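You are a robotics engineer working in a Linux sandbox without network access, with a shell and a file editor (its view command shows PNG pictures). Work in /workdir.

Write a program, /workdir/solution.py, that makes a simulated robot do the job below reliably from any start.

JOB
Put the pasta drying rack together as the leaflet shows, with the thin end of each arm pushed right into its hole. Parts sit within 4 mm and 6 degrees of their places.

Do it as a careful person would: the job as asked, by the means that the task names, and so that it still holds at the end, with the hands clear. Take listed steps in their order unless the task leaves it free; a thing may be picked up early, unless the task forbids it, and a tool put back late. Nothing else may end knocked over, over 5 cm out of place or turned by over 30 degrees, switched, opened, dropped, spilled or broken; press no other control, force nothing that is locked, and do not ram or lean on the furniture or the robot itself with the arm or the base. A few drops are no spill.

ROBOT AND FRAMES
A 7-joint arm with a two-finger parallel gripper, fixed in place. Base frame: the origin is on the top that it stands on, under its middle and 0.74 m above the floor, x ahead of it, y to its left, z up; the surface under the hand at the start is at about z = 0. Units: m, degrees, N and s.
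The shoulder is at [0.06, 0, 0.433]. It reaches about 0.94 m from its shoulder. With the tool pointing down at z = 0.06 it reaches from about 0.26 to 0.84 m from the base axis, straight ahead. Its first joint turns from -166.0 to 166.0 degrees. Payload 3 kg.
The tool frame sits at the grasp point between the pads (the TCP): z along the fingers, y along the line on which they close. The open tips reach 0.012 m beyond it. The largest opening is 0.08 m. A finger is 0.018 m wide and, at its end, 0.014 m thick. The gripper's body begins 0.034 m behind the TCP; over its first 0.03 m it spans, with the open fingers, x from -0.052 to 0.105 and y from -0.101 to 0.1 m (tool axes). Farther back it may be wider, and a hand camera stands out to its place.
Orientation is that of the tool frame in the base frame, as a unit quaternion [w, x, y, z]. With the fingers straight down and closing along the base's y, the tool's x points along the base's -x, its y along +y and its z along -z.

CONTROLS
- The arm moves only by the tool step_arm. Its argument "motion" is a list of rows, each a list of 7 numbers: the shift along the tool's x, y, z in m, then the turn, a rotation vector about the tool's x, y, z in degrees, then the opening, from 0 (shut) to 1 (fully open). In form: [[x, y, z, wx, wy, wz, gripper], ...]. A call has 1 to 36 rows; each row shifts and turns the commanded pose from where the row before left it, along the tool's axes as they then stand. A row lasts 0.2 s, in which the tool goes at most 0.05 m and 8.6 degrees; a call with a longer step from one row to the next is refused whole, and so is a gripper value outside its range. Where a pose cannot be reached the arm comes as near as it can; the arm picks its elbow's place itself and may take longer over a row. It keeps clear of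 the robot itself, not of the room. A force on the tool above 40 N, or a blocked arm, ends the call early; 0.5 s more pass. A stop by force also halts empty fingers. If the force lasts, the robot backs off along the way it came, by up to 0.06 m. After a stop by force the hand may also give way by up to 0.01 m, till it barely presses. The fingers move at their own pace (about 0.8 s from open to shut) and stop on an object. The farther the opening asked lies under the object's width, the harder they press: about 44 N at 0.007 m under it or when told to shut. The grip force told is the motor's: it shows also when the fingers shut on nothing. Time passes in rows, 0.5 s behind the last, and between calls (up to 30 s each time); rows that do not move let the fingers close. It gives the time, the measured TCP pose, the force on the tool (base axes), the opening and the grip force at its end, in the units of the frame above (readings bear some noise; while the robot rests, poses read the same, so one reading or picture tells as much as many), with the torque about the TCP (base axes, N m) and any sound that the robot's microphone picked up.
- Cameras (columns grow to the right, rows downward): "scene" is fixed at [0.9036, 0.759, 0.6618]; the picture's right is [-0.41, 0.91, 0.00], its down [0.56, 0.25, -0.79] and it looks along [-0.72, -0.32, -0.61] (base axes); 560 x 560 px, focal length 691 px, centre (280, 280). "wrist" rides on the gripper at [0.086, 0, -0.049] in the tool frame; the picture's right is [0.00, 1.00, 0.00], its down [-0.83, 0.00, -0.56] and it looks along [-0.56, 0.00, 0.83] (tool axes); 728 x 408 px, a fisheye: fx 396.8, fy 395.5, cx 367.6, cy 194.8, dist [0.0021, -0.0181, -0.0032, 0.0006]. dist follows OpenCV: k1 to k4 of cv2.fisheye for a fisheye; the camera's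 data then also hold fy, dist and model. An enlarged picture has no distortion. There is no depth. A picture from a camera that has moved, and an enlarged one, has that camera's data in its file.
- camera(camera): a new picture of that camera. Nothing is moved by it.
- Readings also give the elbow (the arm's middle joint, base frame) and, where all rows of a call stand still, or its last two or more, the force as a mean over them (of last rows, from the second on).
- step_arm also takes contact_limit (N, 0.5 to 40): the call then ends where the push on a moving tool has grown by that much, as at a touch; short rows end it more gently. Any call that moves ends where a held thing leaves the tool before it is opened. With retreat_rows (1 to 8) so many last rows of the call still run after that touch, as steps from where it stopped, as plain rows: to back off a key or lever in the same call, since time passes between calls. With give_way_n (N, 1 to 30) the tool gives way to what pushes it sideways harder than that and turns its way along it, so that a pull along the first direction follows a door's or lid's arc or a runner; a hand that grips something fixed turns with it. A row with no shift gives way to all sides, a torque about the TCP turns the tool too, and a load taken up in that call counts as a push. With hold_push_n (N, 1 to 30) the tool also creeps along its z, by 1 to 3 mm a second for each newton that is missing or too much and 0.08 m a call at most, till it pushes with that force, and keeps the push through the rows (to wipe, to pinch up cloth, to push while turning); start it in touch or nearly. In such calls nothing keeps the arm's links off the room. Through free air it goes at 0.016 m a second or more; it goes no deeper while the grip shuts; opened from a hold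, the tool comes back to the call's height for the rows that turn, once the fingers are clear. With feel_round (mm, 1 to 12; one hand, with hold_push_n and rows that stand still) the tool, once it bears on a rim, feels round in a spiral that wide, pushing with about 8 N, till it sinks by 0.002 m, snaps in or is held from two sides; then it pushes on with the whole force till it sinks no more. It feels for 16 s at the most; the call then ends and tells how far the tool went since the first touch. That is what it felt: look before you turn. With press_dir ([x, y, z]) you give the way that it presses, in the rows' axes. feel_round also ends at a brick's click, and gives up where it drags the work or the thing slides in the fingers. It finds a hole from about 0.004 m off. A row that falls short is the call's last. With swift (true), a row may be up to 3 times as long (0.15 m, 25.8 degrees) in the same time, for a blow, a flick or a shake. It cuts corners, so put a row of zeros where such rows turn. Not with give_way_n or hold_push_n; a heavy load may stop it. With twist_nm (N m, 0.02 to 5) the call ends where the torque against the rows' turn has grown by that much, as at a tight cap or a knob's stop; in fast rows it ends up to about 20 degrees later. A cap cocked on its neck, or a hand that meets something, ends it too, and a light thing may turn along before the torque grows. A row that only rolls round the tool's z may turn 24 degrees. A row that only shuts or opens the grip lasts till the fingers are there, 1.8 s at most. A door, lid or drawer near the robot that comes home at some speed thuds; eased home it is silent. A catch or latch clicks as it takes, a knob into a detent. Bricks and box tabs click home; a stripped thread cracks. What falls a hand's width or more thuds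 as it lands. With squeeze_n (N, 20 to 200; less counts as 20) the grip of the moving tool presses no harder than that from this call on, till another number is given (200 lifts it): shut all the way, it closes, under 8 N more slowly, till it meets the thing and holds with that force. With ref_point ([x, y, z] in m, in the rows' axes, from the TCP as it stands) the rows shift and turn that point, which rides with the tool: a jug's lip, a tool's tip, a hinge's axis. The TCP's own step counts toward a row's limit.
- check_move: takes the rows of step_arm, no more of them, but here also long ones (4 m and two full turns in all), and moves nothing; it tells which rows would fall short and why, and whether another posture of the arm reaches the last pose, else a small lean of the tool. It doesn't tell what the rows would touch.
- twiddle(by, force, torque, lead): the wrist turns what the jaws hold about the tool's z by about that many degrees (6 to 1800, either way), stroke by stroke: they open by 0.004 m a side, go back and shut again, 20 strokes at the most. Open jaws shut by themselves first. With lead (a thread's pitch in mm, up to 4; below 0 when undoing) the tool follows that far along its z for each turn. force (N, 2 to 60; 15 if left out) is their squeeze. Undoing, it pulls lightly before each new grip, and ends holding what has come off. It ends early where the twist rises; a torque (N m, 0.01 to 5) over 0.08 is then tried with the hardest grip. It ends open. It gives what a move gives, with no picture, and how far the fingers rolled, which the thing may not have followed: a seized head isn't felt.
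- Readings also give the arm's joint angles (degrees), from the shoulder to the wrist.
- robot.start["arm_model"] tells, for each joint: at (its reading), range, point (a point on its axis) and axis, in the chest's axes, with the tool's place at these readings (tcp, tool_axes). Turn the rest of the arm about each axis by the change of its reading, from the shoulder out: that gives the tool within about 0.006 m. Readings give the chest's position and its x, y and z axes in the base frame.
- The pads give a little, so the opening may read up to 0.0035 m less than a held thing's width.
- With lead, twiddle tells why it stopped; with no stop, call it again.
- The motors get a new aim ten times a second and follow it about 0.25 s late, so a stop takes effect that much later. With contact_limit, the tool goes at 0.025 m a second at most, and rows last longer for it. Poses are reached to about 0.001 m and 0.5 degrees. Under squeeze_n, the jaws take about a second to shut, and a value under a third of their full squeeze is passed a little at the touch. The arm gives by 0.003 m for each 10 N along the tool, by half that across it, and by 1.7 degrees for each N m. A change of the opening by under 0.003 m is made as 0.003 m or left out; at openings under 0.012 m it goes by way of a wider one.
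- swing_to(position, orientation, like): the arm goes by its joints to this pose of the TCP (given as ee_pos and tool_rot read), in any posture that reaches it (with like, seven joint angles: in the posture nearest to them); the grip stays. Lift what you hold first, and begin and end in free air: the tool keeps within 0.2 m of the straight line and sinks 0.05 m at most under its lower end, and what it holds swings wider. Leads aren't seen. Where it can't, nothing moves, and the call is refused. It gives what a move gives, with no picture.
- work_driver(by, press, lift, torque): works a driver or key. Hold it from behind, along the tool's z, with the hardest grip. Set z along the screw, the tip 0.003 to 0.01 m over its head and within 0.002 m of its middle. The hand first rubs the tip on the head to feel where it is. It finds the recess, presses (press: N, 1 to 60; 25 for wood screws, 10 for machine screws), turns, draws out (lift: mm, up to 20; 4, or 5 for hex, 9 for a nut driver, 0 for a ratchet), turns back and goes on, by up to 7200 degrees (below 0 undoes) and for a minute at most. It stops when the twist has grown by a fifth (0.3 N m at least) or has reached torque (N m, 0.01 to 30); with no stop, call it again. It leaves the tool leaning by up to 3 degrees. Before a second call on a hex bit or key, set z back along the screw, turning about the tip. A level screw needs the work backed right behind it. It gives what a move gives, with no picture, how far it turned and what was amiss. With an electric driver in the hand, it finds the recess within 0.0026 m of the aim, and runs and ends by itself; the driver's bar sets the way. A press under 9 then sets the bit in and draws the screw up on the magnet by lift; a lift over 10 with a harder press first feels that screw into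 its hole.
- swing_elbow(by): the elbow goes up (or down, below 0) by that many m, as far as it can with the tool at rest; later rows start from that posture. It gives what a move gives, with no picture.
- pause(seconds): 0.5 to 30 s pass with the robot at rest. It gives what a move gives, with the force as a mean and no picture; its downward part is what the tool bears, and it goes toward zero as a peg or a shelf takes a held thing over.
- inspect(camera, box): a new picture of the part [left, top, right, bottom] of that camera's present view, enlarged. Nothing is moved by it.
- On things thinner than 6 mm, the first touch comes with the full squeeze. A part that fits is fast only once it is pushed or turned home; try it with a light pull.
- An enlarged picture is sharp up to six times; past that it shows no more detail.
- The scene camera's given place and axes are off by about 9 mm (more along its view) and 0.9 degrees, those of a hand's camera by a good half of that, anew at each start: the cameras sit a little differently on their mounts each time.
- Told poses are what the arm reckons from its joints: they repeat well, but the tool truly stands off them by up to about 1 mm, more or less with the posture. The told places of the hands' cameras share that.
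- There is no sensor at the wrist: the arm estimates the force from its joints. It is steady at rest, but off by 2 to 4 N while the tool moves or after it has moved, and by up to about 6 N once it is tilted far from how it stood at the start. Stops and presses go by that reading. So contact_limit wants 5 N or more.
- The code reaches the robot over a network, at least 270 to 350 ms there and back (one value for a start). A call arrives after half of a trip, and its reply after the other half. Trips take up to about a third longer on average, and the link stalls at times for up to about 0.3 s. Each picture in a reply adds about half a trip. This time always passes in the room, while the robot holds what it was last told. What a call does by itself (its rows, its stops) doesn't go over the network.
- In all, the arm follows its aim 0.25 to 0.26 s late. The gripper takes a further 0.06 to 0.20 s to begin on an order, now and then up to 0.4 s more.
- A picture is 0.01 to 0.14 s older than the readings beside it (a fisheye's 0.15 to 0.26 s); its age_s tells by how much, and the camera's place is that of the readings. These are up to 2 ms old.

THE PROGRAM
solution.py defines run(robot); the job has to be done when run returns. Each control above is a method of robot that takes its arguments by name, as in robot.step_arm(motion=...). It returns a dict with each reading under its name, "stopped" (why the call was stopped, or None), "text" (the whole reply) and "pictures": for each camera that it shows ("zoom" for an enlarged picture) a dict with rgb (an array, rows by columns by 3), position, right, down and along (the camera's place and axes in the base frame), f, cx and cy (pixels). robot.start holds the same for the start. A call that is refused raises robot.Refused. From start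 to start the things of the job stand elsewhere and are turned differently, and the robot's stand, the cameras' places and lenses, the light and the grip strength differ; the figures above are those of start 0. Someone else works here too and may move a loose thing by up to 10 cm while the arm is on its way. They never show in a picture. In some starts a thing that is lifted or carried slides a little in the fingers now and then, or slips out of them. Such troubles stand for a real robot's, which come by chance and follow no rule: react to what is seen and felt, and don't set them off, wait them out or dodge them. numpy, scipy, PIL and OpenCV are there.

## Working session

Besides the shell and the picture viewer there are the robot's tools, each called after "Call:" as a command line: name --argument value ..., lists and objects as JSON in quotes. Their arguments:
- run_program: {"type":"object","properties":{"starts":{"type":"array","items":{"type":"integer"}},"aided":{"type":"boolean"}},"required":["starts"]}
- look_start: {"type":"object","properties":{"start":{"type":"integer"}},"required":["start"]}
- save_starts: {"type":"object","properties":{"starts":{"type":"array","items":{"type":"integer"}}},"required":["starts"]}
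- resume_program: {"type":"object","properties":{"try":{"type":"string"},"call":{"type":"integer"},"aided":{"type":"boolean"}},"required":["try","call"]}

Start 0 reads:
time: 0.0
ee_pos: [0.0907, 0.393, 0.3438]
tool_rot: [0.0, 0.0, 1.0, 0.0]
ft_force: [0.0, 0.0, 0.0]
torque: [0.0, 0.0, 0.0]
grip_width: 0.08
gripper_force: 0.0
joint angles: [73.2, -19.8, 12.7, 153.4, 6.0, 46.2, 81.1]
elbow: [0.034, -0.0249, 0.7579]
chest position: [-0.0, -0.0002, 0.4331]
chest axes: [[1.0, 0.0, 0.0], [0.0, 1.0, 0.0], [0.0, 0.0, 1.0]]
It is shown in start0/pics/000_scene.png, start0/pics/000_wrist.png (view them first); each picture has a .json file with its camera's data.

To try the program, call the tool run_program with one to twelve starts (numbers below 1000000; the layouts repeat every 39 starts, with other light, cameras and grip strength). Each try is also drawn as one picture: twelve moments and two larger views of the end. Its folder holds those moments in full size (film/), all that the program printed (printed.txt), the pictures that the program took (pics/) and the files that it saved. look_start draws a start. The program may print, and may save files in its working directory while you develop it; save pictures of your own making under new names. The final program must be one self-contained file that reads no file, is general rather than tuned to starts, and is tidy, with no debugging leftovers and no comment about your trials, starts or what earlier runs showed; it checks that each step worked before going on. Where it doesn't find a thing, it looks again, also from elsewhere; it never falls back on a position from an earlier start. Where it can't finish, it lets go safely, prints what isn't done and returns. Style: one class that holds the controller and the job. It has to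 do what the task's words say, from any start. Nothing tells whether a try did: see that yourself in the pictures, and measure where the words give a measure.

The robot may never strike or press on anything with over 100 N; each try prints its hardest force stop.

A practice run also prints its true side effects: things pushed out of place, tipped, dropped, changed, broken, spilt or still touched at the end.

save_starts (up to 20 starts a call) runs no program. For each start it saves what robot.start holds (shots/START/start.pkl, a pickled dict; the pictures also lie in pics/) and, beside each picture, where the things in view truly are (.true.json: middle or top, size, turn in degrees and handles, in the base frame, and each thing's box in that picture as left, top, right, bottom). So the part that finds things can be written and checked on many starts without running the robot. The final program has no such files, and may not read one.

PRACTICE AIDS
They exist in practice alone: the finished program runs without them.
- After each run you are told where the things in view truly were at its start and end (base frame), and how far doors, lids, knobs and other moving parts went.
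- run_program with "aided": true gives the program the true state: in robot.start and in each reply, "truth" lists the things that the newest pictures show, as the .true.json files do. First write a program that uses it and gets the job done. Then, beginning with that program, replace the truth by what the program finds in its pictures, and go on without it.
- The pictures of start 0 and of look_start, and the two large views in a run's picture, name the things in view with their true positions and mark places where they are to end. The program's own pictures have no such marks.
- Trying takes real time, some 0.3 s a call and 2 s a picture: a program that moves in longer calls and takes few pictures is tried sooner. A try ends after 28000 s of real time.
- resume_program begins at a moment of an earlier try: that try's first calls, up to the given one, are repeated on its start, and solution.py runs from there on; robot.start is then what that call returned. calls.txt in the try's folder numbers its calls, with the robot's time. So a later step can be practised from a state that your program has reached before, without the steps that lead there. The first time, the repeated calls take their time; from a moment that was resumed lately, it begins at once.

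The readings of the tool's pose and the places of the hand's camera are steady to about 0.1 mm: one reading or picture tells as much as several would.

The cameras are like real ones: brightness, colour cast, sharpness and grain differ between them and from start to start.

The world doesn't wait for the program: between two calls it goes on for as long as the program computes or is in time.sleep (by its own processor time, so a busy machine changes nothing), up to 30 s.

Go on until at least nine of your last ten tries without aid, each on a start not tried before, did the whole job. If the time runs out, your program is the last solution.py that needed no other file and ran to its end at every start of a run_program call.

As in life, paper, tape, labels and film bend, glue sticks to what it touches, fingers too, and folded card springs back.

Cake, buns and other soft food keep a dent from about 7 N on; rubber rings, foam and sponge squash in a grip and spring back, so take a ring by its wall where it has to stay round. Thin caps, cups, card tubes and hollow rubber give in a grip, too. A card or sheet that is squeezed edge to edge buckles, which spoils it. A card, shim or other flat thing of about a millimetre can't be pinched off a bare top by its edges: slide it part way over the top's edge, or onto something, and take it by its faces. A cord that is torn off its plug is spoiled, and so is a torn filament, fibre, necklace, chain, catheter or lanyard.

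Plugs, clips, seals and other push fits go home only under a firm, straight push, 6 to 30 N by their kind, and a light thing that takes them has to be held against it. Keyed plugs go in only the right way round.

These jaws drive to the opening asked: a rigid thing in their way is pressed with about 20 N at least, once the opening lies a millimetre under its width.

```bash
cd /workdir; ls -laR . | head -50; cat start0/pics/*.json; nproc; free -g; python3 -c "import numpy, scipy, cv2, PIL; print(numpy.__version__, scipy.__version__, cv2.__version__, PIL.__version__)"; python3 --version
```

```text
.:
total 16
drwxr-xr-x  4 agent agent 4096 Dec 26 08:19 .
drwxr-xr-x 22 root  root  4096 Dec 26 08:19 ..
drwxr-xr-x  2 agent agent 4096 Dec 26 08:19 pics
drwxr-xr-x  3 agent agent 4096 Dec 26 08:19 start0

./pics:
total 8
drwxr-xr-x 2 agent agent 4096 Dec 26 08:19 .
drwxr-xr-x 4 agent agent 4096 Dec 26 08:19 ..

./start0:
total 12
drwxr-xr-x 3 agent agent 4096 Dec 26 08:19 .
drwxr-xr-x 4 agent agent 4096 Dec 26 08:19 ..
drwxr-xr-x 2 agent agent 4096 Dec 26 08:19 pics

./start0/pics:
total 908
drwxr-xr-x 2 agent agent   4096 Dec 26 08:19 .
drwxr-xr-x 3 agent agent   4096 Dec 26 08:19 ..
-rw-r--r-- 1 agent agent    196 Jan  1  1970 000_scene.json
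-rw-r--r-- 1 agent agent 499469 Jan  1  1970 000_scene.png
-rw-r--r-- 1 agent agent    260 Jan  1  1970 000_wrist.json
-rw-r--r-- 1 agent agent 412733 Jan  1  1970 000_wrist.png
{"position": [0.9036, 0.759, 0.6618], "right": [-0.4064, 0.9137, 0.0], "down": [0.5603, 0.2493, -0.7899], "along": [-0.7217, -0.321, -0.6133], "f": 691.0, "cx": 280.0, "cy": 280.0, "age_s": 0.059}{"position": [0.0042, 0.3931, 0.3937], "right": [0.0, 1.0, -0.0], "down": [0.827, -0.0, 0.5623], "along": [0.5623, -0.0, -0.827], "f": 396.8, "cx": 367.6, "cy": 194.8, "fy": 395.5, "dist": [0.0021, -0.0181, -0.0032, 0.0006], "model": "fisheye", "age_s": 0.153}2
               total        used        free      shared  buff/cache   available
Mem:               3           0           3           0           0           3
Swap:              0           0           0
2.3.5 1.16.1 4.12.0 12.3.0
Python 3.13.15
```

View /workdir/start0/pics/000_scene.png

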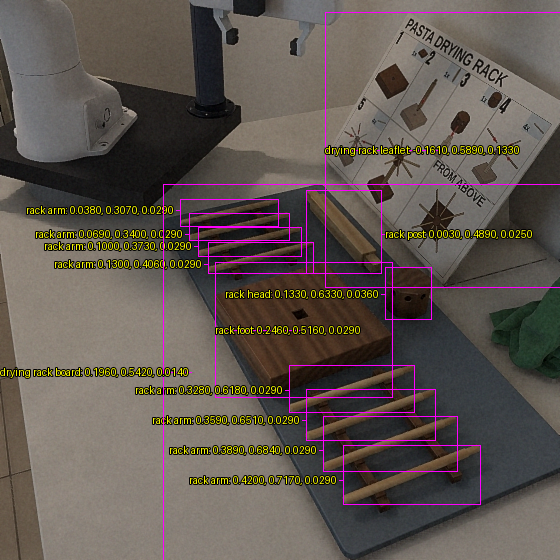

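View /workdir/start0/pics/000_wrist.png

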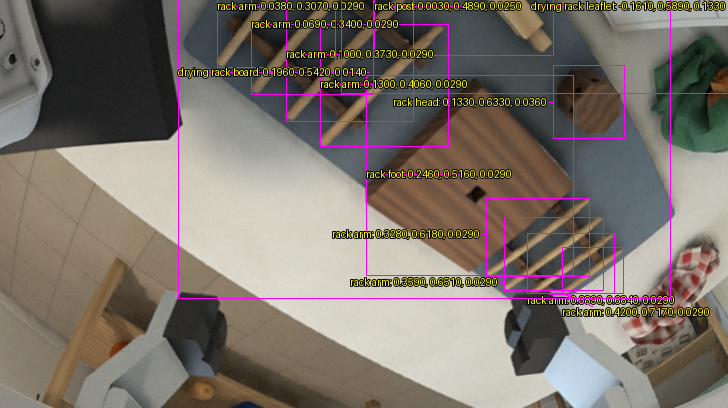

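Call:
save_starts --starts '[0,1,2,3,4,5,6,7,8,9,10,11,12,13,14,15,16,17,18,19]'

```text
shots/0: start.pkl, pics/000_scene.true.json, pics/000_wrist.true.json
shots/1: start.pkl, pics/000_scene.true.json, pics/000_wrist.true.json
shots/2: start.pkl, pics/000_scene.true.json, pics/000_wrist.true.json
shots/3: start.pkl, pics/000_scene.true.json, pics/000_wrist.true.json
shots/4: start.pkl, pics/000_scene.true.json, pics/000_wrist.true.json
shots/5: start.pkl, pics/000_scene.true.json, pics/000_wrist.true.json
shots/6: start.pkl, pics/000_scene.true.json, pics/000_wrist.true.json
shots/7: start.pkl, pics/000_scene.true.json, pics/000_wrist.true.json
shots/8: start.pkl, pics/000_scene.true.json, pics/000_wrist.true.json
shots/9: start.pkl, pics/000_scene.true.json, pics/000_wrist.true.json
shots/10: start.pkl, pics/000_scene.true.json, pics/000_wrist.true.json
shots/11: start.pkl, pics/000_scene.true.json, pics/000_wrist.true.json
shots/12: start.pkl, pics/000_scene.true.json, pics/000_wrist.true.json
shots/13: start.pkl, pics/000_scene.true.json, pics/000_wrist.true.json
shots/14: start.pkl, pics/000_scene.true.json, pics/000_wrist.true.json
shots/15: start.pkl, pics/000_scene.true.json, pics/000_wrist.true.json
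shots/16: start.pkl, pics/000_scene.true.json, pics/000_wrist.true.json
shots/17: start.pkl, pics/000_scene.true.json, pics/000_wrist.true.json
shots/18: start.pkl, pics/000_scene.true.json, pics/000_wrist.true.json
shots/19: start.pkl, pics/000_scene.true.json, pics/000_wrist.true.json
```

```bash
cd /workdir; ls -R shots | head -40; cat shots/0/pics/*.true.json
```

```text
shots:
0
1
10
11
12
13
14
15
16
17
18
19
2
3
4
5
6
7
8
9

shots/0:
pics
start.pkl

shots/0/pics:
000_scene.json
000_scene.png
000_scene.true.json
000_wrist.json
000_wrist.png
000_wrist.true.json

shots/1:
pics
start.pkl

shots/1/pics:
000_scene.json
{"time_s": 0.0, "things": [{"name": "rack foot", "centre": [0.246, 0.516, 0.029], "size": [0.176, 0.176, 0.034], "yaw": -130.0, "tilt": 0, "foot_top_z": [0.012, 0.046], "box": [215, 262, 392, 397]}, {"name": "rack post", "centre": [0.003, 0.489, 0.025], "size": [0.026, 0.026, 0.228], "yaw": 136.0, "tilt": 90, "foot_top_z": [0.012, 0.038], "box": [306, 190, 381, 273]}, {"name": "rack head", "centre": [0.133, 0.633, 0.036], "size": [0.058, 0.058, 0.047], "yaw": -167.0, "tilt": 0, "foot_top_z": [0.012, 0.059], "box": [385, 267, 431, 319]}, {"name": "rack arm", "centre": [0.13, 0.406, 0.029], "size": [0.17, 0.01, 0.01], "yaw": -43.0, "tilt": 7, "foot_top_z": [0.023, 0.035], "box": [208, 242, 313, 273]}, {"name": "rack arm", "centre": [0.1, 0.373, 0.029], "size": [0.17, 0.01, 0.01], "yaw": -43.0, "tilt": 7, "foot_top_z": [0.023, 0.035], "box": [198, 227, 301, 256]}, {"name": "rack arm", "centre": [0.069, 0.34, 0.029], "size": [0.17, 0.01, 0.01], "yaw": -43.0, "tilt": 7, "foot_top_z": [0.023, 0.035], "box": [189, 213, 289, 240]}, {"name": "rack arm", "centre": [0.038, 0.307, 0.029], "size": [0.17, 0.01, 0.01], "yaw": -43.0, "tilt": 7, "foot_top_z": [0.023, 0.035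], "box": [180, 199, 278, 226]}, {"name": "rack arm", "centre": [0.328, 0.618, 0.029], "size": [0.17, 0.01, 0.01], "yaw": -43.0, "tilt": 7, "foot_top_z": [0.023, 0.035], "box": [289, 365, 414, 412]}, {"name": "rack arm", "centre": [0.359, 0.651, 0.029], "size": [0.17, 0.01, 0.01], "yaw": -43.0, "tilt": 7, "foot_top_z": [0.023, 0.035], "box": [306, 389, 435, 440]}, {"name": "rack arm", "centre": [0.389, 0.684, 0.029], "size": [0.17, 0.01, 0.01], "yaw": -43.0, "tilt": 7, "foot_top_z": [0.023, 0.035], "box": [323, 416, 457, 471]}, {"name": "rack arm", "centre": [0.42, 0.717, 0.029], "size": [0.17, 0.01, 0.01], "yaw": -43.0, "tilt": 7, "foot_top_z": [0.023, 0.035], "box": [343, 445, 480, 504]}, {"name": "drying rack board", "centre": [0.196, 0.542, 0.014], "size": [0.66, 0.3, 0.028], "yaw": 47.0, "tilt": 0, "foot_top_z": [0.0, 0.028], "box": [163, 184, 560, 560]}, {"name": "drying rack leaflet", "centre": [-0.161, 0.589, 0.133], "size": [0.42, 0.193, 0.265], "yaw": 45.0, "tilt": 0, "foot_top_z": [0.0, 0.265], "box": [325, 12, 560, 287]}]}{"time_s": 0.0, "things": [{"name": "rack foot", "centre": [0.246, 0.516, 0.029], "size": [0.176, 0.176, 0.034], "yaw": -130.0, "tilt": 0, "foot_top_z": [0.012, 0.046], "box": [366, 75, 573, 275]}, {"name": "rack post", "centre": [0.003, 0.489, 0.025], "size": [0.026, 0.026, 0.228], "yaw": 136.0, "tilt": 90, "foot_top_z": [0.012, 0.038], "box": [374, -129, 553, 55]}, {"name": "rack head", "centre": [0.133, 0.633, 0.036], "size": [0.058, 0.058, 0.047], "yaw": -167.0, "tilt": 0, "foot_top_z": [0.012, 0.059], "box": [553, 65, 624, 138]}, {"name": "rack arm", "centre": [0.13, 0.406, 0.029], "size": [0.17, 0.01, 0.01], "yaw": -43.0, "tilt": 7, "foot_top_z": [0.023, 0.035], "box": [320, 24, 448, 146]}, {"name": "rack arm", "centre": [0.1, 0.373, 0.029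], "size": [0.17, 0.01, 0.01], "yaw": -43.0, "tilt": 7, "foot_top_z": [0.023, 0.035], "box": [286, -8, 413, 121]}, {"name": "rack arm", "centre": [0.069, 0.34, 0.029], "size": [0.17, 0.01, 0.01], "yaw": -43.0, "tilt": 7, "foot_top_z": [0.023, 0.035], "box": [251, -42, 373, 94]}, {"name": "rack arm", "centre": [0.038, 0.307, 0.029], "size": [0.17, 0.01, 0.01], "yaw": -43.0, "tilt": 7, "foot_top_z": [0.023, 0.035], "box": [217, -74, 335, 67]}, {"name": "rack arm", "centre": [0.328, 0.618, 0.029], "size": [0.17, 0.01, 0.01], "yaw": -43.0, "tilt": 7, "foot_top_z": [0.023, 0.035], "box": [486, 198, 589, 276]}, {"name": "rack arm", "centre": [0.359, 0.651, 0.029], "size": [0.17, 0.01, 0.01], "yaw": -43.0, "tilt": 7, "foot_top_z": [0.023, 0.035], "box": [504, 217, 603, 290]}, {"name": "rack arm", "centre": [0.389, 0.684, 0.029], "size": [0.17, 0.01, 0.01], "yaw": -43.0, "tilt": 7, "foot_top_z": [0.023, 0.035], "box": [527, 233, 614, 293]}, {"name": "rack arm", "centre": [0.42, 0.717, 0.029], "size": [0.17, 0.01, 0.01], "yaw": -43.0, "tilt": 7, "foot_top_z": [0.023, 0.035], "box": [562, 247, 623, 293]}, {"name": "drying rack board", "centre": [0.196, 0.542, 0.014], "size": [0.66, 0.3, 0.028], "yaw": 47.0, "tilt": 0, "foot_top_z": [0.0, 0.028], "box": [178, -158, 670, 298]}, {"name": "drying rack leaflet", "centre": [-0.161, 0.589, 0.133], "size": [0.42, 0.193, 0.265], "yaw": 45.0, "tilt": 0, "foot_top_z": [0.0, 0.265], "box": [341, -239, 795, 93]}]}
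```

Call:
save_starts --starts '[20,21,22,23,24,25,26,27,28,29,30,31,32,33,34,35,36,37,38,39]'

```text
shots/20: start.pkl, pics/000_scene.true.json, pics/000_wrist.true.json
shots/21: start.pkl, pics/000_scene.true.json, pics/000_wrist.true.json
shots/22: start.pkl, pics/000_scene.true.json, pics/000_wrist.true.json
shots/23: start.pkl, pics/000_scene.true.json, pics/000_wrist.true.json
shots/24: start.pkl, pics/000_scene.true.json, pics/000_wrist.true.json
shots/25: start.pkl, pics/000_scene.true.json, pics/000_wrist.true.json
shots/26: start.pkl, pics/000_scene.true.json, pics/000_wrist.true.json
shots/27: start.pkl, pics/000_scene.true.json, pics/000_wrist.true.json
shots/28: start.pkl, pics/000_scene.true.json, pics/000_wrist.true.json
shots/29: start.pkl, pics/000_scene.true.json, pics/000_wrist.true.json
shots/30: start.pkl, pics/000_scene.true.json, pics/000_wrist.true.json
shots/31: start.pkl, pics/000_scene.true.json, pics/000_wrist.true.json
shots/32: start.pkl, pics/000_scene.true.json, pics/000_wrist.true.json
shots/33: start.pkl, pics/000_scene.true.json, pics/000_wrist.true.json
shots/34: start.pkl, pics/000_scene.true.json, pics/000_wrist.true.json
shots/35: start.pkl, pics/000_scene.true.json, pics/000_wrist.true.json
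shots/36: start.pkl, pics/000_scene.true.json, pics/000_wrist.true.json
shots/37: start.pkl, pics/000_scene.true.json, pics/000_wrist.true.json
shots/38: start.pkl, pics/000_scene.true.json, pics/000_wrist.true.json
shots/39: start.pkl, pics/000_scene.true.json, pics/000_wrist.true.json
```

```bash
cd /workdir; mkdir -p tools out; cat > tools/summ.py <<'E'
import pickle, json, numpy as np
for s in range(40):
    st=pickle.load(open(f'shots/{s}/start.pkl','rb'))
    if s==0:
        for k,v in st.items():
            if k!='pictures': print(k,v)
    t=json.load(open(f'shots/{s}/pics/000_scene.true.json'))['things']
    t2=json.load(open(f'shots/{s}/pics/000_wrist.true.json'))['things']
    print(s, st['ee_pos'], st['tool_rot'], st['pictures']['scene']['position'], len(t), len(t2))
    for th in t:
        if th['name']!='rack arm': print('    ',th['name'],th['centre'],th['size'],th['yaw'],th['tilt'])
    print('     arms',[(a['centre'][:2],a['yaw']) for a in t if a['name']=='rack arm'][::3], set(tuple(a['size']) for a in t if a['name']=='rack arm'))
E
python3 tools/summ.py | head -150
```

```text
stopped None
text time: 0.0
ee_pos: [0.0907, 0.393, 0.3438]
tool_rot: [0.0, 0.0, 1.0, 0.0]
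ft_force: [0.0, 0.0, 0.0]
torque: [0.0, 0.0, 0.0]
grip_width: 0.08
gripper_force: 0.0
joint angles: [73.2, -19.8, 12.7, 153.4, 6.0, 46.2, 81.1]
elbow: [0.034, -0.0249, 0.7579]
chest position: [-0.0, -0.0002, 0.4331]
chest axes: [[1.0, 0.0, 0.0], [0.0, 1.0, 0.0], [0.0, 0.0, 1.0]]
time 0.0
ee_pos [0.0907, 0.393, 0.3438]
tool_rot [0.0, 0.0, 1.0, 0.0]
ft_force [0.0, 0.0, 0.0]
torque [0.0, 0.0, 0.0]
grip_width 0.08
gripper_force 0.0
joint angles [73.2, -19.8, 12.7, 153.4, 6.0, 46.2, 81.1]
elbow [0.034, -0.0249, 0.7579]
chest position [-0.0, -0.0002, 0.4331]
chest axes [[1.0, 0.0, 0.0], [0.0, 1.0, 0.0], [0.0, 0.0, 1.0]]
arm_model {'at': [73.19, -19.83, 12.71, 153.36, 5.96, 46.16, 81.07], 'range': [[-164.0, 164.0], [-99.0, 99.0], [-164.0, 164.0], [6.0, 174.0], [-164.0, 164.0], [-33.0, 179.0], [-209.0, 119.0]], 'point': [[0.06, 0.0, 0.0], [0.06, 0.0, 0.0], [0.029, -0.1026, 0.2973], [0.0335, -0.0249, 0.3246], [0.077, 0.3062, 0.1179], [0.077, 0.3062, 0.1179], [0.0907, 0.3932, 0.0109]], 'axis': [[0.0, 0.0, 1.0], [-0.9573, 0.2892, 0.0], [-0.0981, -0.3247, 0.9407], [-0.9937, 0.0839, -0.0746], [0.1122, 0.7126, -0.6925], [-0.9878, 0.1557, 0.0002], [-0.0002, 0.0003, -1.0]], 'slides': [False, False, False, False, False, False, False], 'tcp': [0.0907, 0.3932, -0.0891], 'tool_axes': [[-1.0, 0.0006, 0.0002], [0.0006, 1.0, 0.0003], [-0.0002, 0.0003, -1.0]]}
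0 [0.0907, 0.393, 0.3438] [0.0, 0.0, 1.0, 0.0] [0.9036 0.759  0.6618] 13 13
     rack foot [0.246, 0.516, 0.029] [0.176, 0.176, 0.034] -130.0 0
     rack post [0.003, 0.489, 0.025] [0.026, 0.026, 0.228] 136.0 90
     rack head [0.133, 0.633, 0.036] [0.058, 0.058, 0.047] -167.0 0
     drying rack board [0.196, 0.542, 0.014] [0.66, 0.3, 0.028] 47.0 0
     drying rack leaflet [-0.161, 0.589, 0.133] [0.42, 0.193, 0.265] 45.0 0
     arms [([0.13, 0.406], -43.0), ([0.038, 0.307], -43.0), ([0.389, 0.684], -43.0)] {(0.17, 0.01, 0.01)}
1 [0.4848, 0.0229, 0.2998] [0.0, 0.001, 1.0, 0.0] [ 0.9852 -0.0372  0.8845] 12 12
     rack foot [0.533, 0.25, 0.029] [0.176, 0.176, 0.034] -3.0 0
     rack post [0.37, 0.412, 0.025] [0.026, 0.026, 0.228] 84.0 90
     rack head [0.654, 0.428, 0.036] [0.058, 0.058, 0.047] -80.0 0
     drying rack board [0.535, 0.3, 0.014] [0.66, 0.3, 0.028] -3.0 0
     arms [([0.389, 0.261], -93.0), ([0.254, 0.267], -93.0), ([0.768, 0.244], -93.0)] {(0.17, 0.01, 0.01)}
2 [0.2897, 0.4251, 0.3516] [0.0, 0.0, 1.0, 0.0] [ 1.1081 -0.2737  0.67  ] 12 12
     rack foot [0.566, 0.203, 0.029] [0.176, 0.176, 0.034] -1.0 0
     rack post [0.4, 0.362, 0.025] [0.026, 0.026, 0.228] 87.0 90
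     rack head [0.72, 0.366, 0.036] [0.058, 0.058, 0.047] 145.0 0
     drying rack leaflet [0.25, 0.53, 0.133] [0.42, 0.193, 0.265] 0.0 0
     arms [([0.422, 0.211], -91.0), ([0.287, 0.214], -91.0), ([0.802, 0.203], -91.0)] {(0.17, 0.01, 0.01)}
3 [0.5223, 0.1141, 0.2909] [0.0, 0.001, 1.0, 0.0] [ 1.2269 -0.1506  0.705 ] 12 12
     rack foot [0.61, 0.153, 0.029] [0.176, 0.176, 0.034] -2.0 0
     rack post [0.445, 0.314, 0.025] [0.026, 0.026, 0.228] 81.0 90
     rack head [0.644, 0.322, 0.036] [0.058, 0.058, 0.047] -141.0 0
     drying rack board [0.611, 0.203, 0.014] [0.66, 0.3, 0.028] -2.0 0
     arms [([0.465, 0.163], -92.0), ([0.331, 0.168], -92.0), ([0.845, 0.15], -92.0)] {(0.17, 0.01, 0.01)}
4 [0.4358, 0.352, 0.341] [0.0, -0.001, 1.0, 0.0] [-0.213   0.9971  0.8151] 13 13
     rack foot [0.263, 0.481, 0.029] [0.176, 0.176, 0.034] 164.0 0
     rack post [0.419, 0.663, 0.025] [0.026, 0.026, 0.228] 1.0 90
     rack head [0.436, 0.417, 0.036] [0.058, 0.058, 0.047] 79.0 0Traceback (most recent call last):
  File "/workdir/tools/summ.py", line 11, in <module>
    if th['name']!='rack arm': print('    ',th['name'],th['centre'],th['size'],th['yaw'],th['tilt'])
                                                                    ~~^^^^^^^^
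KeyError: 'size'
```

```bash
cd /workdir; cat > tools/summ.py <<'E'
import pickle, json, numpy as np
def wrap(a): return (a+180)%360-180
for s in range(40):
    st=pickle.load(open(f'shots/{s}/start.pkl','rb'))
    t=json.load(open(f'shots/{s}/pics/000_scene.true.json'))['things']
    t2=json.load(open(f'shots/{s}/pics/000_wrist.true.json'))['things']
    al={}
    for th in t+t2:
        al[(th['name'],tuple(th.get('centre',[])))]=th
    al=list(al.values())
    print(s, st['ee_pos'], st['pictures']['scene']['position'], len(t), len(t2))
    b=[th for th in al if th['name']=='drying rack board']
    arms=[a for a in al if a['name']=='rack arm']
    if b: 
        b=b[0]; c=np.array(b['centre'][:2]); y=np.radians(b['yaw'])
        print('   board',b['centre'],b['yaw'],b['size'], 'r=%.2f'%np.linalg.norm(c), 'az=%.0f'%np.degrees(np.arctan2(c[1],c[0])))
    else:
        print('   noboard'); c=np.zeros(2); y=0
    R=np.array([[np.cos(y),np.sin(y)],[-np.sin(y),np.cos(y)]])
    o=[]
    for th in al:
        if 'size' not in th: print('   ??',th); continue
        if th['name'] not in('rack arm','drying rack board'): o.append('%s %s %.0f'%(th['name'][-7:],np.round(R@(np.array(th['centre'][:2])-c),3),wrap(th['yaw']-np.degrees(y))))
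    print('    ',' | '.join(o))
    print('     arms',[(np.round(R@(np.array(a['centre'][:2])-c),3).tolist(),round(wrap(a['yaw']-np.degrees(y)))) for a in arms][::3], set(tuple(a['size']) for a in arms), 'r %.2f..%.2f'%(min(np.linalg.norm(a['centre'][:2]) for a in arms),max(np.linalg.norm(a['centre'][:2]) for a in arms)))
E
python3 tools/summ.py
```

```text
0 [0.0907, 0.393, 0.3438] [0.9036 0.759  0.6618] 13 13
   board [0.196, 0.542, 0.014] 47.0 [0.66, 0.3, 0.028] r=0.58 az=70
     ck foot [ 0.015 -0.054] -177 | ck post [-0.17   0.105] 89 | ck head [0.024 0.108] 146 | leaflet [-0.209  0.293] -2
     arms [([-0.144, -0.044], -90), ([-0.28, -0.045], -90), ([0.235, -0.044], -90)] {(0.17, 0.01, 0.01)} r 0.31..0.83
1 [0.4848, 0.0229, 0.2998] [ 0.9852 -0.0372  0.8845] 12 12
   board [0.535, 0.3, 0.014] -3.0 [0.66, 0.3, 0.028] r=0.61 az=29
     ck foot [ 0.001 -0.05 ] 0 | ck post [-0.171  0.103] 87 | ck head [0.112 0.134] -77
     arms [([-0.144, -0.047], -90), ([-0.279, -0.048], -90), ([0.236, -0.044], -90)] {(0.17, 0.01, 0.01)} r 0.37..0.85
2 [0.2897, 0.4251, 0.3516] [ 1.1081 -0.2737  0.67  ] 12 12
   noboard
     ck foot [0.566 0.203] -1 | ck post [0.4   0.362] 87 | ck head [0.72  0.366] 145 | leaflet [0.25 0.53] 0
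     arms [([0.422, 0.211], -91), ([0.287, 0.214], -91), ([0.802, 0.203], -91)] {(0.17, 0.01, 0.01)} r 0.36..0.87
3 [0.5223, 0.1141, 0.2909] [ 1.2269 -0.1506  0.705 ] 12 12
   board [0.611, 0.203, 0.014] -2.0 [0.66, 0.3, 0.028] r=0.64 az=18
     ck foot [ 0.001 -0.05 ] 0 | ck post [-0.17   0.105] 83 | ck head [0.029 0.12 ] -139
     arms [([-0.145, -0.045], -90), ([-0.279, -0.045], -90), ([0.236, -0.045], -90)] {(0.17, 0.01, 0.01)} r 0.37..0.90
4 [0.4358, 0.352, 0.341] [-0.213   0.9971  0.8151] 13 13
   board [0.311, 0.495, 0.014] -91.0 [0.66, 0.3, 0.028] r=0.58 az=58
   ?? {'name': 'green t-shirt', 'centre': [0.583, 0.359, 0.032], 'corners': [[0.482, 0.41, 0.004], [0.63, 0.242, 0.008], [0.682, 0.315, 0.002], [0.512, 0.459, 0.004]], 'top_z': 0.111, 'own_corners': [[0.504, 0.355, 0.001], [0.576, 0.363, 0.001], [0.632, 0.261, 0.001], [0.528, 0.436, 0.001]], 'lies_open': 0.21, 'neck': [0.667, 0.337, 0.005], 'box': [276, 93, 466, 264]}
     ck foot [ 0.015 -0.048] -105 | ck post [-0.17   0.105] 92 | ck head [0.076 0.126] 170
     arms [([-0.144, -0.045], -90), ([-0.279, -0.046], -90), ([0.236, -0.044], -90)] {(0.17, 0.01, 0.01)} r 0.34..0.82
5 [0.3668, 0.2714, 0.2959] [ 1.6291 -0.5653  1.0256] 14 14
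   board [0.467, 0.245, 0.014] 4.0 [0.66, 0.3, 0.028] r=0.53 az=28
   ?? {'name': 'green t-shirt', 'centre': [0.591, 0.533, 0.032], 'corners': [[0.54, 0.432, 0.004], [0.709, 0.58, 0.008], [0.635, 0.631, 0.002], [0.492, 0.462, 0.004]], 'top_z': 0.111, 'own_corners': [[0.596, 0.454, 0.001], [0.587, 0.526, 0.001], [0.689, 0.582, 0.001], [0.514, 0.478, 0.001]], 'lies_open': 0.21, 'neck': [0.613, 0.617, 0.005], 'box': [505, 178, 657, 325]}
     ck foot [ 0.001 -0.05 ] 0 | ck post [-0.169  0.105] 86 | ck head [0.105 0.127] -51 | leaflet [-0.254  0.306] -4
     arms [([-0.144, -0.045], -90), ([-0.28, -0.045], -90), ([0.235, -0.047], -90)] {(0.17, 0.01, 0.01)} r 0.26..0.78
6 [0.238, 0.4092, 0.3192] [1.0175 0.6315 1.1348] 12 12
   board [0.212, 0.554, 0.014] 45.0 [0.66, 0.3, 0.028] r=0.59 az=69
     ck foot [-0.    -0.049] 0 | ck post [-0.17   0.106] 84 | ck head [0.051 0.113] 159
     arms [([-0.144, -0.044], -90), ([-0.28, -0.044], -90), ([0.235, -0.046], -90)] {(0.17, 0.01, 0.01)} r 0.33..0.85
7 [0.4396, -0.2054, 0.3453] [-0.1877 -0.8583  0.8769] 12 12
   noboard
     ck foot [ 0.199 -0.514] -86 | ck post [ 0.364 -0.333] -3 | ck head [ 0.385 -0.503] -84 | leaflet [ 0.53 -0.3 ] -90
     arms [([0.214, -0.359], -180), ([0.213, -0.224], -180), ([0.216, -0.739], -180)] {(0.17, 0.01, 0.01)} r 0.31..0.81
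8 [0.5009, -0.015, 0.2747] [ 1.2926 -0.2814  1.074 ] 12 12
   board [0.537, 0.146, 0.014] 3.0 [0.66, 0.3, 0.028] r=0.56 az=15
     ck foot [ 0.   -0.05] 0 | ck post [-0.171  0.104] 84 | ck head [0.03  0.115] -84
     arms [([-0.144, -0.046], -90), ([-0.279, -0.046], -90), ([0.236, -0.043], -90)] {(0.17, 0.01, 0.01)} r 0.27..0.83
9 [0.4701, -0.1199, 0.3398] [ 0.726  -0.7564  0.8424] 13 13
   board [0.597, -0.181, 0.014] -45.0 [0.66, 0.3, 0.028] r=0.62 az=-17
     ck foot [ 0.    -0.051] 0 | ck post [-0.17   0.104] 89 | ck head [0.144 0.097] -3 | leaflet [-0.205  0.28 ] -2
     arms [([-0.144, -0.047], -90), ([-0.279, -0.047], -90), ([0.235, -0.045], -90)] {(0.17, 0.01, 0.01)} r 0.37..0.87
10 [0.3053, 0.3441, 0.2808] [ 1.014  -0.2669  0.8721] 13 13
   board [0.598, 0.149, 0.014] 2.0 [0.66, 0.3, 0.028] r=0.62 az=14
     ck foot [-0.006 -0.063] -27 | ck post [-0.17   0.104] 87 | ck head [0.111 0.101] 3 | leaflet [-0.278  0.293] -2
     arms [([-0.145, -0.045], -90), ([-0.28, -0.046], -90), ([0.236, -0.044], -90)] {(0.17, 0.01, 0.01)} r 0.33..0.89
11 [0.4505, 0.0814, 0.3212] [0.7567 0.8386 0.8162] 13 13
   board [0.597, 0.183, 0.014] -139.0 [0.66, 0.3, 0.028] r=0.62 az=17
   ?? {'name': 'green t-shirt', 'centre': [0.666, -0.158, 0.032], 'corners': [[0.631, -0.051, 0.004], [0.617, -0.275, 0.008], [0.705, -0.26, 0.002], [0.687, -0.038, 0.004]], 'top_z': 0.111, 'own_corners': [[0.607, -0.106, 0.001], [0.664, -0.151, 0.001], [0.632, -0.263, 0.001], [0.682, -0.065, 0.001]], 'lies_open': 0.21, 'neck': [0.71, -0.233, 0.005], 'box': [100, 169, 276, 313]}
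     ck foot [-0.001 -0.05 ] 0 | ck post [-0.17   0.106] 84 | ck head [0.053 0.13 ] 79
     arms [([-0.145, -0.045], -90), ([-0.28, -0.044], -90), ([0.235, -0.045], -90)] {(0.17, 0.01, 0.01)} r 0.36..0.88
12 [0.0977, 0.5029, 0.2987] [0.8315 0.5531 0.8646] 13 13
   board [0.222, 0.569, 0.014] 49.0 [0.66, 0.3, 0.028] r=0.61 az=69
     ck foot [ 0.   -0.05] 0 | ck post [-0.17   0.104] 86 | ck head [0.097 0.102] -171 | leaflet [-0.238  0.302] -4
     arms [([-0.145, -0.045], -90), ([-0.28, -0.046], -90), ([0.236, -0.046], -90)] {(0.17, 0.01, 0.01)} r 0.34..0.87
13 [0.3098, -0.4398, 0.3198] [-0.6806 -1.4891  1.1509] 14 14
   board [0.196, -0.491, 0.014] -89.0 [0.66, 0.3, 0.028] r=0.53 az=-68
   ?? {'name': 'green t-shirt', 'centre': [0.483, -0.64, 0.032], 'corners': [[0.382, -0.59, 0.004], [0.531, -0.758, 0.008], [0.582, -0.685, 0.002], [0.413, -0.541, 0.004]], 'top_z': 0.111, 'own_corners': [[0.404, -0.645, 0.001], [0.476, -0.636, 0.001], [0.533, -0.739, 0.001], [0.428, -0.564, 0.001]], 'lies_open': 0.21, 'neck': [0.567, -0.663, 0.005], 'box': [126, 125, 271, 298]}
     ck foot [-0.001 -0.05 ] 0 | ck post [-0.17   0.106] 84 | ck head [0.058 0.109] -154 | leaflet [-0.252  0.29 ] -1
     arms [([-0.145, -0.043], -90), ([-0.28, -0.043], -90), ([0.235, -0.046], -90)] {(0.17, 0.01, 0.01)} r 0.26..0.79
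14 [0.1671, 0.379, 0.3386] [-0.1392  1.0513  0.8505] 12 12
   board [0.292, 0.537, 0.014] -87.0 [0.66, 0.3, 0.028] r=0.61 az=61
     ck foot [-0.001 -0.05 ] 0 | ck post [-0.17   0.106] 89 | ck head [0.17  0.099] 12
     arms [([-0.145, -0.044], -90), ([-0.28, -0.043], -90), ([0.235, -0.046], -90)] {(0.17, 0.01, 0.01)} r 0.36..0.85
15 [0.4601, -0.0227, 0.3579] [ 1.4866 -0.5781  1.158 ] 12 12
   board [0.455, 0.244, 0.014] -2.0 [0.66, 0.3, 0.028] r=0.52 az=28
     ck foot [-0.   -0.05] 0 | ck post [-0.171  0.105] 89 | ck head [0.171 0.132] 148
     arms [([-0.145, -0.045], -90), ([-0.28, -0.045], -90), ([0.235, -0.045], -90)] {(0.17, 0.01, 0.01)} r 0.27..0.76
16 [0.5162, 0.2167, 0.2612] [ 0.5834 -1.1063  1.4662] 13 13
   board [0.507, -0.148, 0.014] -44.0 [0.66, 0.3, 0.028] r=0.53 az=-16
     ck foot [-0.001 -0.049] 0 | ck post [-0.169  0.107] 84 | ck head [0.064 0.124] 148 | leaflet [-0.209  0.279] -1
     arms [([-0.144, -0.043], -90), ([-0.28, -0.042], -90), ([0.235, -0.047], -90)] {(0.17, 0.01, 0.01)} r 0.28..0.77
17 [0.4819, -0.0536, 0.2833] [ 1.0023 -0.2914  0.7777] 12 12
   board [0.577, 0.285, 0.014] 1.0 [0.66, 0.3, 0.028] r=0.64 az=26
     ck foot [-0.001 -0.05 ] 0 | ck post [-0.17   0.105] 85 | ck head [0.049 0.103] -35
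     arms [([-0.145, -0.044], -90), ([-0.28, -0.045], -90), ([0.235, -0.045], -90)] {(0.17, 0.01, 0.01)} r 0.38..0.89
18 [0.4074, 0.2632, 0.2673] [-0.0314  1.5914  0.8297] 14 14
   board [0.304, 0.508, 0.014] -89.0 [0.66, 0.3, 0.028] r=0.59 az=59
   ?? {'name': 'green t-shirt', 'centre': [0.583, 0.36, 0.032], 'corners': [[0.482, 0.411, 0.004], [0.63, 0.242, 0.008], [0.682, 0.315, 0.002], [0.512, 0.459, 0.004]], 'top_z': 0.111, 'own_corners': [[0.504, 0.355, 0.001], [0.576, 0.364, 0.001], [0.632, 0.261, 0.001], [0.528, 0.436, 0.001]], 'lies_open': 0.21, 'neck': [0.667, 0.337, 0.005], 'box': [352, 154, 561, 335]}
   ?? {'name': 'red tea towel', 'centre': [0.41, -0.023, 0.02], 'corners': [[0.272, 0.013, 0.001], [0.305, -0.116, 0.013], [0.528, -0.033, 0.003], [0.482, 0.089, 0.026]], 'top_z': 0.065, 'own_corners': [[0.519, 0.053, 0.001], [0.466, -0.046, 0.001], [0.463, -0.058, 0.013], [0.323, 0.015, 0.006]], 'lies_open': 0.22, 'box': [-33, -81, 213, 200]}
     ck foot [ 0.012 -0.068] -94 | ck post [-0.171  0.104] 92 | ck head [0.142 0.139] -86
     arms [([-0.144, -0.046], -90), ([-0.279, -0.047], -90), ([0.236, -0.043], -90)] {(0.17, 0.01, 0.01)} r 0.35..0.83
19 [0.4348, 0.2138, 0.3417] [ 1.0703 -0.2388  0.7317] 13 13
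   board [0.555, 0.246, 0.014] -1.0 [0.66, 0.3, 0.028] r=0.61 az=24
     ck foot [-0.   -0.05] 0 | ck post [-0.17   0.106] 88 | ck head [0.133 0.12 ] -78 | leaflet [-0.26  0.28] 1
     arms [([-0.144, -0.045], -90), ([-0.279, -0.044], -90), ([0.235, -0.046], -90)] {(0.17, 0.01, 0.01)} r 0.34..0.86
20 [0.4929, 0.2652, 0.3179] [-0.1503  1.4485  0.9486] 14 14
   board [0.305, 0.5, 0.014] -90.0 [0.66, 0.3, 0.028] r=0.59 az=59
   ?? {'name': 'green t-shirt', 'centre': [0.583, 0.36, 0.032], 'corners': [[0.482, 0.411, 0.004], [0.63, 0.242, 0.008], [0.682, 0.315, 0.002], [0.512, 0.459, 0.004]], 'top_z': 0.111, 'own_corners': [[0.504, 0.355, 0.001], [0.576, 0.364, 0.001], [0.632, 0.261, 0.001], [0.528, 0.436, 0.001]], 'lies_open': 0.21, 'neck': [0.667, 0.337, 0.005], 'box': [346, 47, 559, 241]}
   ?? {'name': 'red tea towel', 'centre': [0.41, -0.023, 0.02], 'corners': [[0.272, 0.013, 0.001], [0.305, -0.116, 0.013], [0.528, -0.033, 0.003], [0.482, 0.089, 0.026]], 'top_z': 0.065, 'own_corners': [[0.519, 0.053, 0.001], [0.466, -0.046, 0.001], [0.463, -0.058, 0.013], [0.323, 0.015, 0.006]], 'lies_open': 0.22, 'box': [-33, -157, 232, 135]}
     ck foot [-0.   -0.05] 0 | ck post [-0.17   0.105] 92 | ck head [0.229 0.096] -160
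     arms [([-0.145, -0.045], -90), ([-0.28, -0.045], -90), ([0.235, -0.045], -90)] {(0.17, 0.01, 0.01)} r 0.34..0.82
21 [0.1541, -0.3955, 0.2845] [ 0.516  -0.8644  0.8693] 11 11
   noboard
     ck foot [ 0.482 -0.266] -48 | ck post [ 0.482 -0.036] 35 | ck head [ 0.599 -0.162] -74
     arms [([0.388, -0.156], -138), ([0.298, -0.056], -138), ([0.644, -0.437], -138)] {(0.17, 0.01, 0.01)} r 0.30..0.82
22 [0.4269, 0.2993, 0.353] [ 1.2733 -0.3404  0.9506] 13 13
   board [0.526, 0.292, 0.014] 1.0 [0.66, 0.3, 0.028] r=0.60 az=29
     ck foot [-0.001 -0.05 ] 0 | ck post [-0.17   0.106] 85 | ck head [0.074 0.11 ] 167 | leaflet [-0.292  0.29 ] 0
     arms [([-0.145, -0.044], -90), ([-0.28, -0.044], -90), ([0.235, -0.047], -90)] {(0.17, 0.01, 0.01)} r 0.35..0.84
23 [0.4003, -0.2126, 0.2921] [ 1.0495 -0.2833  0.8865] 11 11
   noboard
     ck foot [0.6   0.152] 1 | ck post [0.428 0.304] 88 | ck head [0.715 0.31 ] 127
     arms [([0.456, 0.155], -89), ([0.321, 0.153], -89), ([0.836, 0.161], -89)] {(0.17, 0.01, 0.01)} r 0.36..0.90
24 [0.2184, 0.3886, 0.3015] [0.5046 0.8822 0.8421] 11 11
   noboard
     ck foot [0.485 0.206] -132 | ck post [0.714 0.23 ] -46 | ck head [0.547 0.048] 112
     arms [([0.585, 0.311], 138), ([0.675, 0.412], 138), ([0.332, 0.027], 138)] {(0.17, 0.01, 0.01)} r 0.30..0.79
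25 [-0.0062, 0.3801, 0.3003] [-0.118   0.8712  0.9101] 12 12
   board [0.305, 0.354, 0.014] -89.0 [0.66, 0.3, 0.028] r=0.47 az=49
     ck foot [ 0.   -0.05] 0 | ck post [-0.17   0.104] 89 | ck head [0.163 0.108] -41
     arms [([-0.145, -0.045], -90), ([-0.279, -0.046], -90), ([0.235, -0.045], -90)] {(0.17, 0.01, 0.01)} r 0.27..0.68
26 [0.2046, -0.4877, 0.3563] [-0.6625 -1.1692  1.4463] 13 13
   board [0.185, -0.499, 0.014] -87.0 [0.66, 0.3, 0.028] r=0.53 az=-70
     ck foot [-0.01  -0.026] -171 | ck post [-0.169  0.106] 45 | ck head [0.074 0.136] -4 | leaflet [-0.206  0.3  ] -5
     arms [([-0.145, -0.044], -90), ([-0.28, -0.043], -90), ([0.236, -0.047], -90)] {(0.17, 0.01, 0.01)} r 0.26..0.80
27 [0.3818, 0.4007, 0.3529] [ 1.4464 -0.1889  0.8633] 13 13
   board [0.533, 0.251, 0.014] 0.0 [0.66, 0.3, 0.028] r=0.59 az=25
     ck foot [ 0.   -0.05] 0 | ck post [-0.17   0.105] 92 | ck head [0.225 0.103] -154 | leaflet [-0.252  0.278] 1
     arms [([-0.145, -0.045], -90), ([-0.28, -0.044], -90), ([0.235, -0.045], -90)] {(0.17, 0.01, 0.01)} r 0.33..0.84
28 [0.4581, 0.1599, 0.2991] [0.7318 0.9789 0.7646] 13 13
   board [0.587, 0.253, 0.014] -131.0 [0.66, 0.3, 0.028] r=0.64 az=23
   ?? {'name': 'green t-shirt', 'centre': [0.666, -0.088, 0.032], 'corners': [[0.631, 0.02, 0.004], [0.617, -0.204, 0.008], [0.705, -0.189, 0.002], [0.687, 0.033, 0.004]], 'top_z': 0.111, 'own_corners': [[0.607, -0.035, 0.001], [0.664, -0.08, 0.001], [0.632, -0.192, 0.001], [0.682, 0.006, 0.001]], 'lies_open': 0.21, 'neck': [0.71, -0.163, 0.005], 'box': [84, 178, 266, 329]}
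     ck foot [ 0.   -0.05] 0 | ck post [-0.169  0.106] 84 | ck head [0.043 0.117] 62
     arms [([-0.144, -0.044], -90), ([-0.279, -0.043], -90), ([0.236, -0.047], -90)] {(0.17, 0.01, 0.01)} r 0.37..0.89
29 [0.3581, 0.407, 0.2718] [ 1.1421 -0.0668  0.7674] 14 14
   board [0.544, 0.242, 0.014] 4.0 [0.66, 0.3, 0.028] r=0.60 az=24
   ?? {'name': 'green t-shirt', 'centre': [0.641, 0.533, 0.032], 'corners': [[0.59, 0.432, 0.004], [0.758, 0.58, 0.008], [0.685, 0.632, 0.002], [0.541, 0.462, 0.004]], 'top_z': 0.111, 'own_corners': [[0.645, 0.454, 0.001], [0.637, 0.526, 0.001], [0.739, 0.582, 0.001], [0.564, 0.478, 0.001]], 'lies_open': 0.21, 'neck': [0.663, 0.617, 0.005], 'box': [382, 233, 534, 374]}
     ck foot [-0.   -0.05] 0 | ck post [-0.169  0.106] 82 | ck head [-0.006  0.08 ] 89 | leaflet [-0.258  0.309] -4
     arms [([-0.145, -0.044], -90), ([-0.28, -0.044], -90), ([0.235, -0.047], -90)] {(0.17, 0.01, 0.01)} r 0.32..0.85
30 [0.4607, 0.1523, 0.2912] [ 1.0602 -0.0728  0.791 ] 12 12
   board [0.541, 0.314, 0.014] 1.0 [0.66, 0.3, 0.028] r=0.63 az=30
     ck foot [-0.019 -0.037] -177 | ck post [-0.169  0.106] 74 | ck head [0.129 0.108] -177
     arms [([-0.145, -0.043], -90), ([-0.28, -0.043], -90), ([0.235, -0.047], -90)] {(0.17, 0.01, 0.01)} r 0.37..0.87
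31 [0.3273, -0.4309, 0.3005] [-0.144  -0.3669  1.0249] 14 14
   board [0.247, -0.449, 0.014] -91.0 [0.66, 0.3, 0.028] r=0.51 az=-61
   ?? {'name': 'green t-shirt', 'centre': [0.533, -0.64, 0.032], 'corners': [[0.432, -0.59, 0.004], [0.581, -0.758, 0.008], [0.632, -0.685, 0.002], [0.463, -0.541, 0.004]], 'top_z': 0.111, 'own_corners': [[0.454, -0.645, 0.001], [0.526, -0.636, 0.001], [0.583, -0.739, 0.001], [0.478, -0.564, 0.001]], 'lies_open': 0.21, 'neck': [0.617, -0.663, 0.005], 'box': [119, 154, 265, 318]}
     ck foot [-0.   -0.05] 0 | ck post [-0.17   0.105] 83 | ck head [0.018 0.122] -117 | leaflet [-0.258  0.269] 1
     arms [([-0.145, -0.045], -90), ([-0.28, -0.044], -90), ([0.235, -0.047], -90)] {(0.17, 0.01, 0.01)} r 0.27..0.75
32 [0.3878, 0.308, 0.3621] [ 1.147 -0.358  1.094] 13 13
   board [0.55, 0.296, 0.014] 4.0 [0.66, 0.3, 0.028] r=0.62 az=28
     ck foot [-0.   -0.05] 0 | ck post [-0.17   0.106] 82 | ck head [0.015 0.133] 106 | leaflet [-0.279  0.304] -4
     arms [([-0.145, -0.044], -90), ([-0.28, -0.044], -90), ([0.235, -0.046], -90)] {(0.17, 0.01, 0.01)} r 0.36..0.88
33 [0.1757, 0.4438, 0.3276] [-0.2356  1.1699  0.626 ] 12 12
   board [0.299, 0.502, 0.014] -89.0 [0.66, 0.3, 0.028] r=0.58 az=59
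     ck foot [ 0.   -0.05] 0 | ck post [-0.169  0.106] 82 | ck head [0.002 0.122] -166
     arms [([-0.145, -0.044], -90), ([-0.28, -0.043], -90), ([0.235, -0.047], -90)] {(0.17, 0.01, 0.01)} r 0.34..0.82
34 [0.2527, 0.3741, 0.3537] [ 1.295  -0.4984  0.8035] 12 12
   noboard
     ck foot [0.517 0.236] 91 | ck post [0.38 0.41] 82 | ck head [0.746 0.419] -45 | leaflet [0.3  0.58] 0
     arms [([0.406, 0.26], -90), ([0.271, 0.26], -90), ([0.786, 0.26], -90)] {(0.17, 0.01, 0.01)} r 0.38..0.87
35 [0.2864, 0.3918, 0.2755] [ 0.8754 -0.1281  0.9382] 13 13
   board [0.558, 0.294, 0.014] -3.0 [0.66, 0.3, 0.028] r=0.63 az=28
     ck foot [-0.   -0.05] 0 | ck post [-0.17   0.105] 88 | ck head [0.142 0.115] 22 | leaflet [-0.323  0.269] 3
     arms [([-0.145, -0.045], -90), ([-0.28, -0.044], -90), ([0.235, -0.047], -90)] {(0.17, 0.01, 0.01)} r 0.38..0.87
36 [0.4731, 0.191, 0.3699] [ 1.6058 -0.5343  1.0886] 12 12
   board [0.505, 0.266, 0.014] 0.0 [0.66, 0.3, 0.028] r=0.57 az=28
     ck foot [ 0.016 -0.044] 166 | ck post [-0.17   0.104] 92 | ck head [0.067 0.124] 164
     arms [([-0.144, -0.046], -90), ([-0.279, -0.046], -90), ([0.236, -0.044], -90)] {(0.17, 0.01, 0.01)} r 0.32..0.82
37 [0.1782, 0.4796, 0.321] [0.7426 0.9817 0.8754] 11 11
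   noboard
     ck foot [0.548 0.271] -134 | ck post [0.778 0.285] -49 | ck head [0.605 0.126] -152
     arms [([0.652, 0.371], 136), ([0.746, 0.468], 136), ([0.387, 0.099], 136)] {(0.17, 0.01, 0.01)} r 0.36..0.88
38 [0.5277, 0.0734, 0.3132] [ 1.1706 -0.0216  0.6895] 12 12
   board [0.523, 0.288, 0.014] 2.0 [0.66, 0.3, 0.028] r=0.60 az=29
     ck foot [ 0.   -0.05] 0 | ck post [-0.169  0.105] 86 | ck head [0.099 0.089] -1
     arms [([-0.145, -0.045], -90), ([-0.28, -0.044], -90), ([0.236, -0.046], -90)] {(0.17, 0.01, 0.01)} r 0.34..0.84
39 [0.048, 0.44, 0.3001] [0.7407 0.5672 0.8971] 13 13
   board [0.196, 0.542, 0.014] 47.0 [0.66, 0.3, 0.028] r=0.58 az=70
     ck foot [ 0.015 -0.054] -177 | ck post [-0.17   0.105] 89 | ck head [0.023 0.109] 146 | leaflet [-0.209  0.293] -2
     arms [([-0.144, -0.044], -90), ([-0.28, -0.045], -90), ([0.235, -0.044], -90)] {(0.17, 0.01, 0.01)} r 0.31..0.83
```

```bash
cd /workdir; cat > tools/mont.py <<'E'
import pickle, numpy as np, cv2, sys
def mont(ims,cols):
    h,w=ims[0].shape[:2]
    rows=(len(ims)+cols-1)//cols
    M=np.zeros((rows*h,cols*w,3),np.uint8)
    for i,im in enumerate(ims):
        M[(i//cols)*h:(i//cols+1)*h,(i%cols)*w:(i%cols+1)*w]=im
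    return M
if __name__=='__main__':
    for k in range(0,40,12):
        ims=[]
        for s in range(k,min(k+12,40)):
            st=pickle.load(open(f'shots/{s}/start.pkl','rb'))
            im=st['pictures']['scene']['rgb'][:,:,::-1].copy()
            im=cv2.resize(im,(480,480),interpolation=cv2.INTER_AREA)
            cv2.putText(im,str(s),(5,25),0,0.8,(0,255,255),2)
            ims.append(im)
        cv2.imwrite(f'out/scenes{k}.png',mont(ims,4))
E
python3 tools/mont.py
```

```text
(no output)
```

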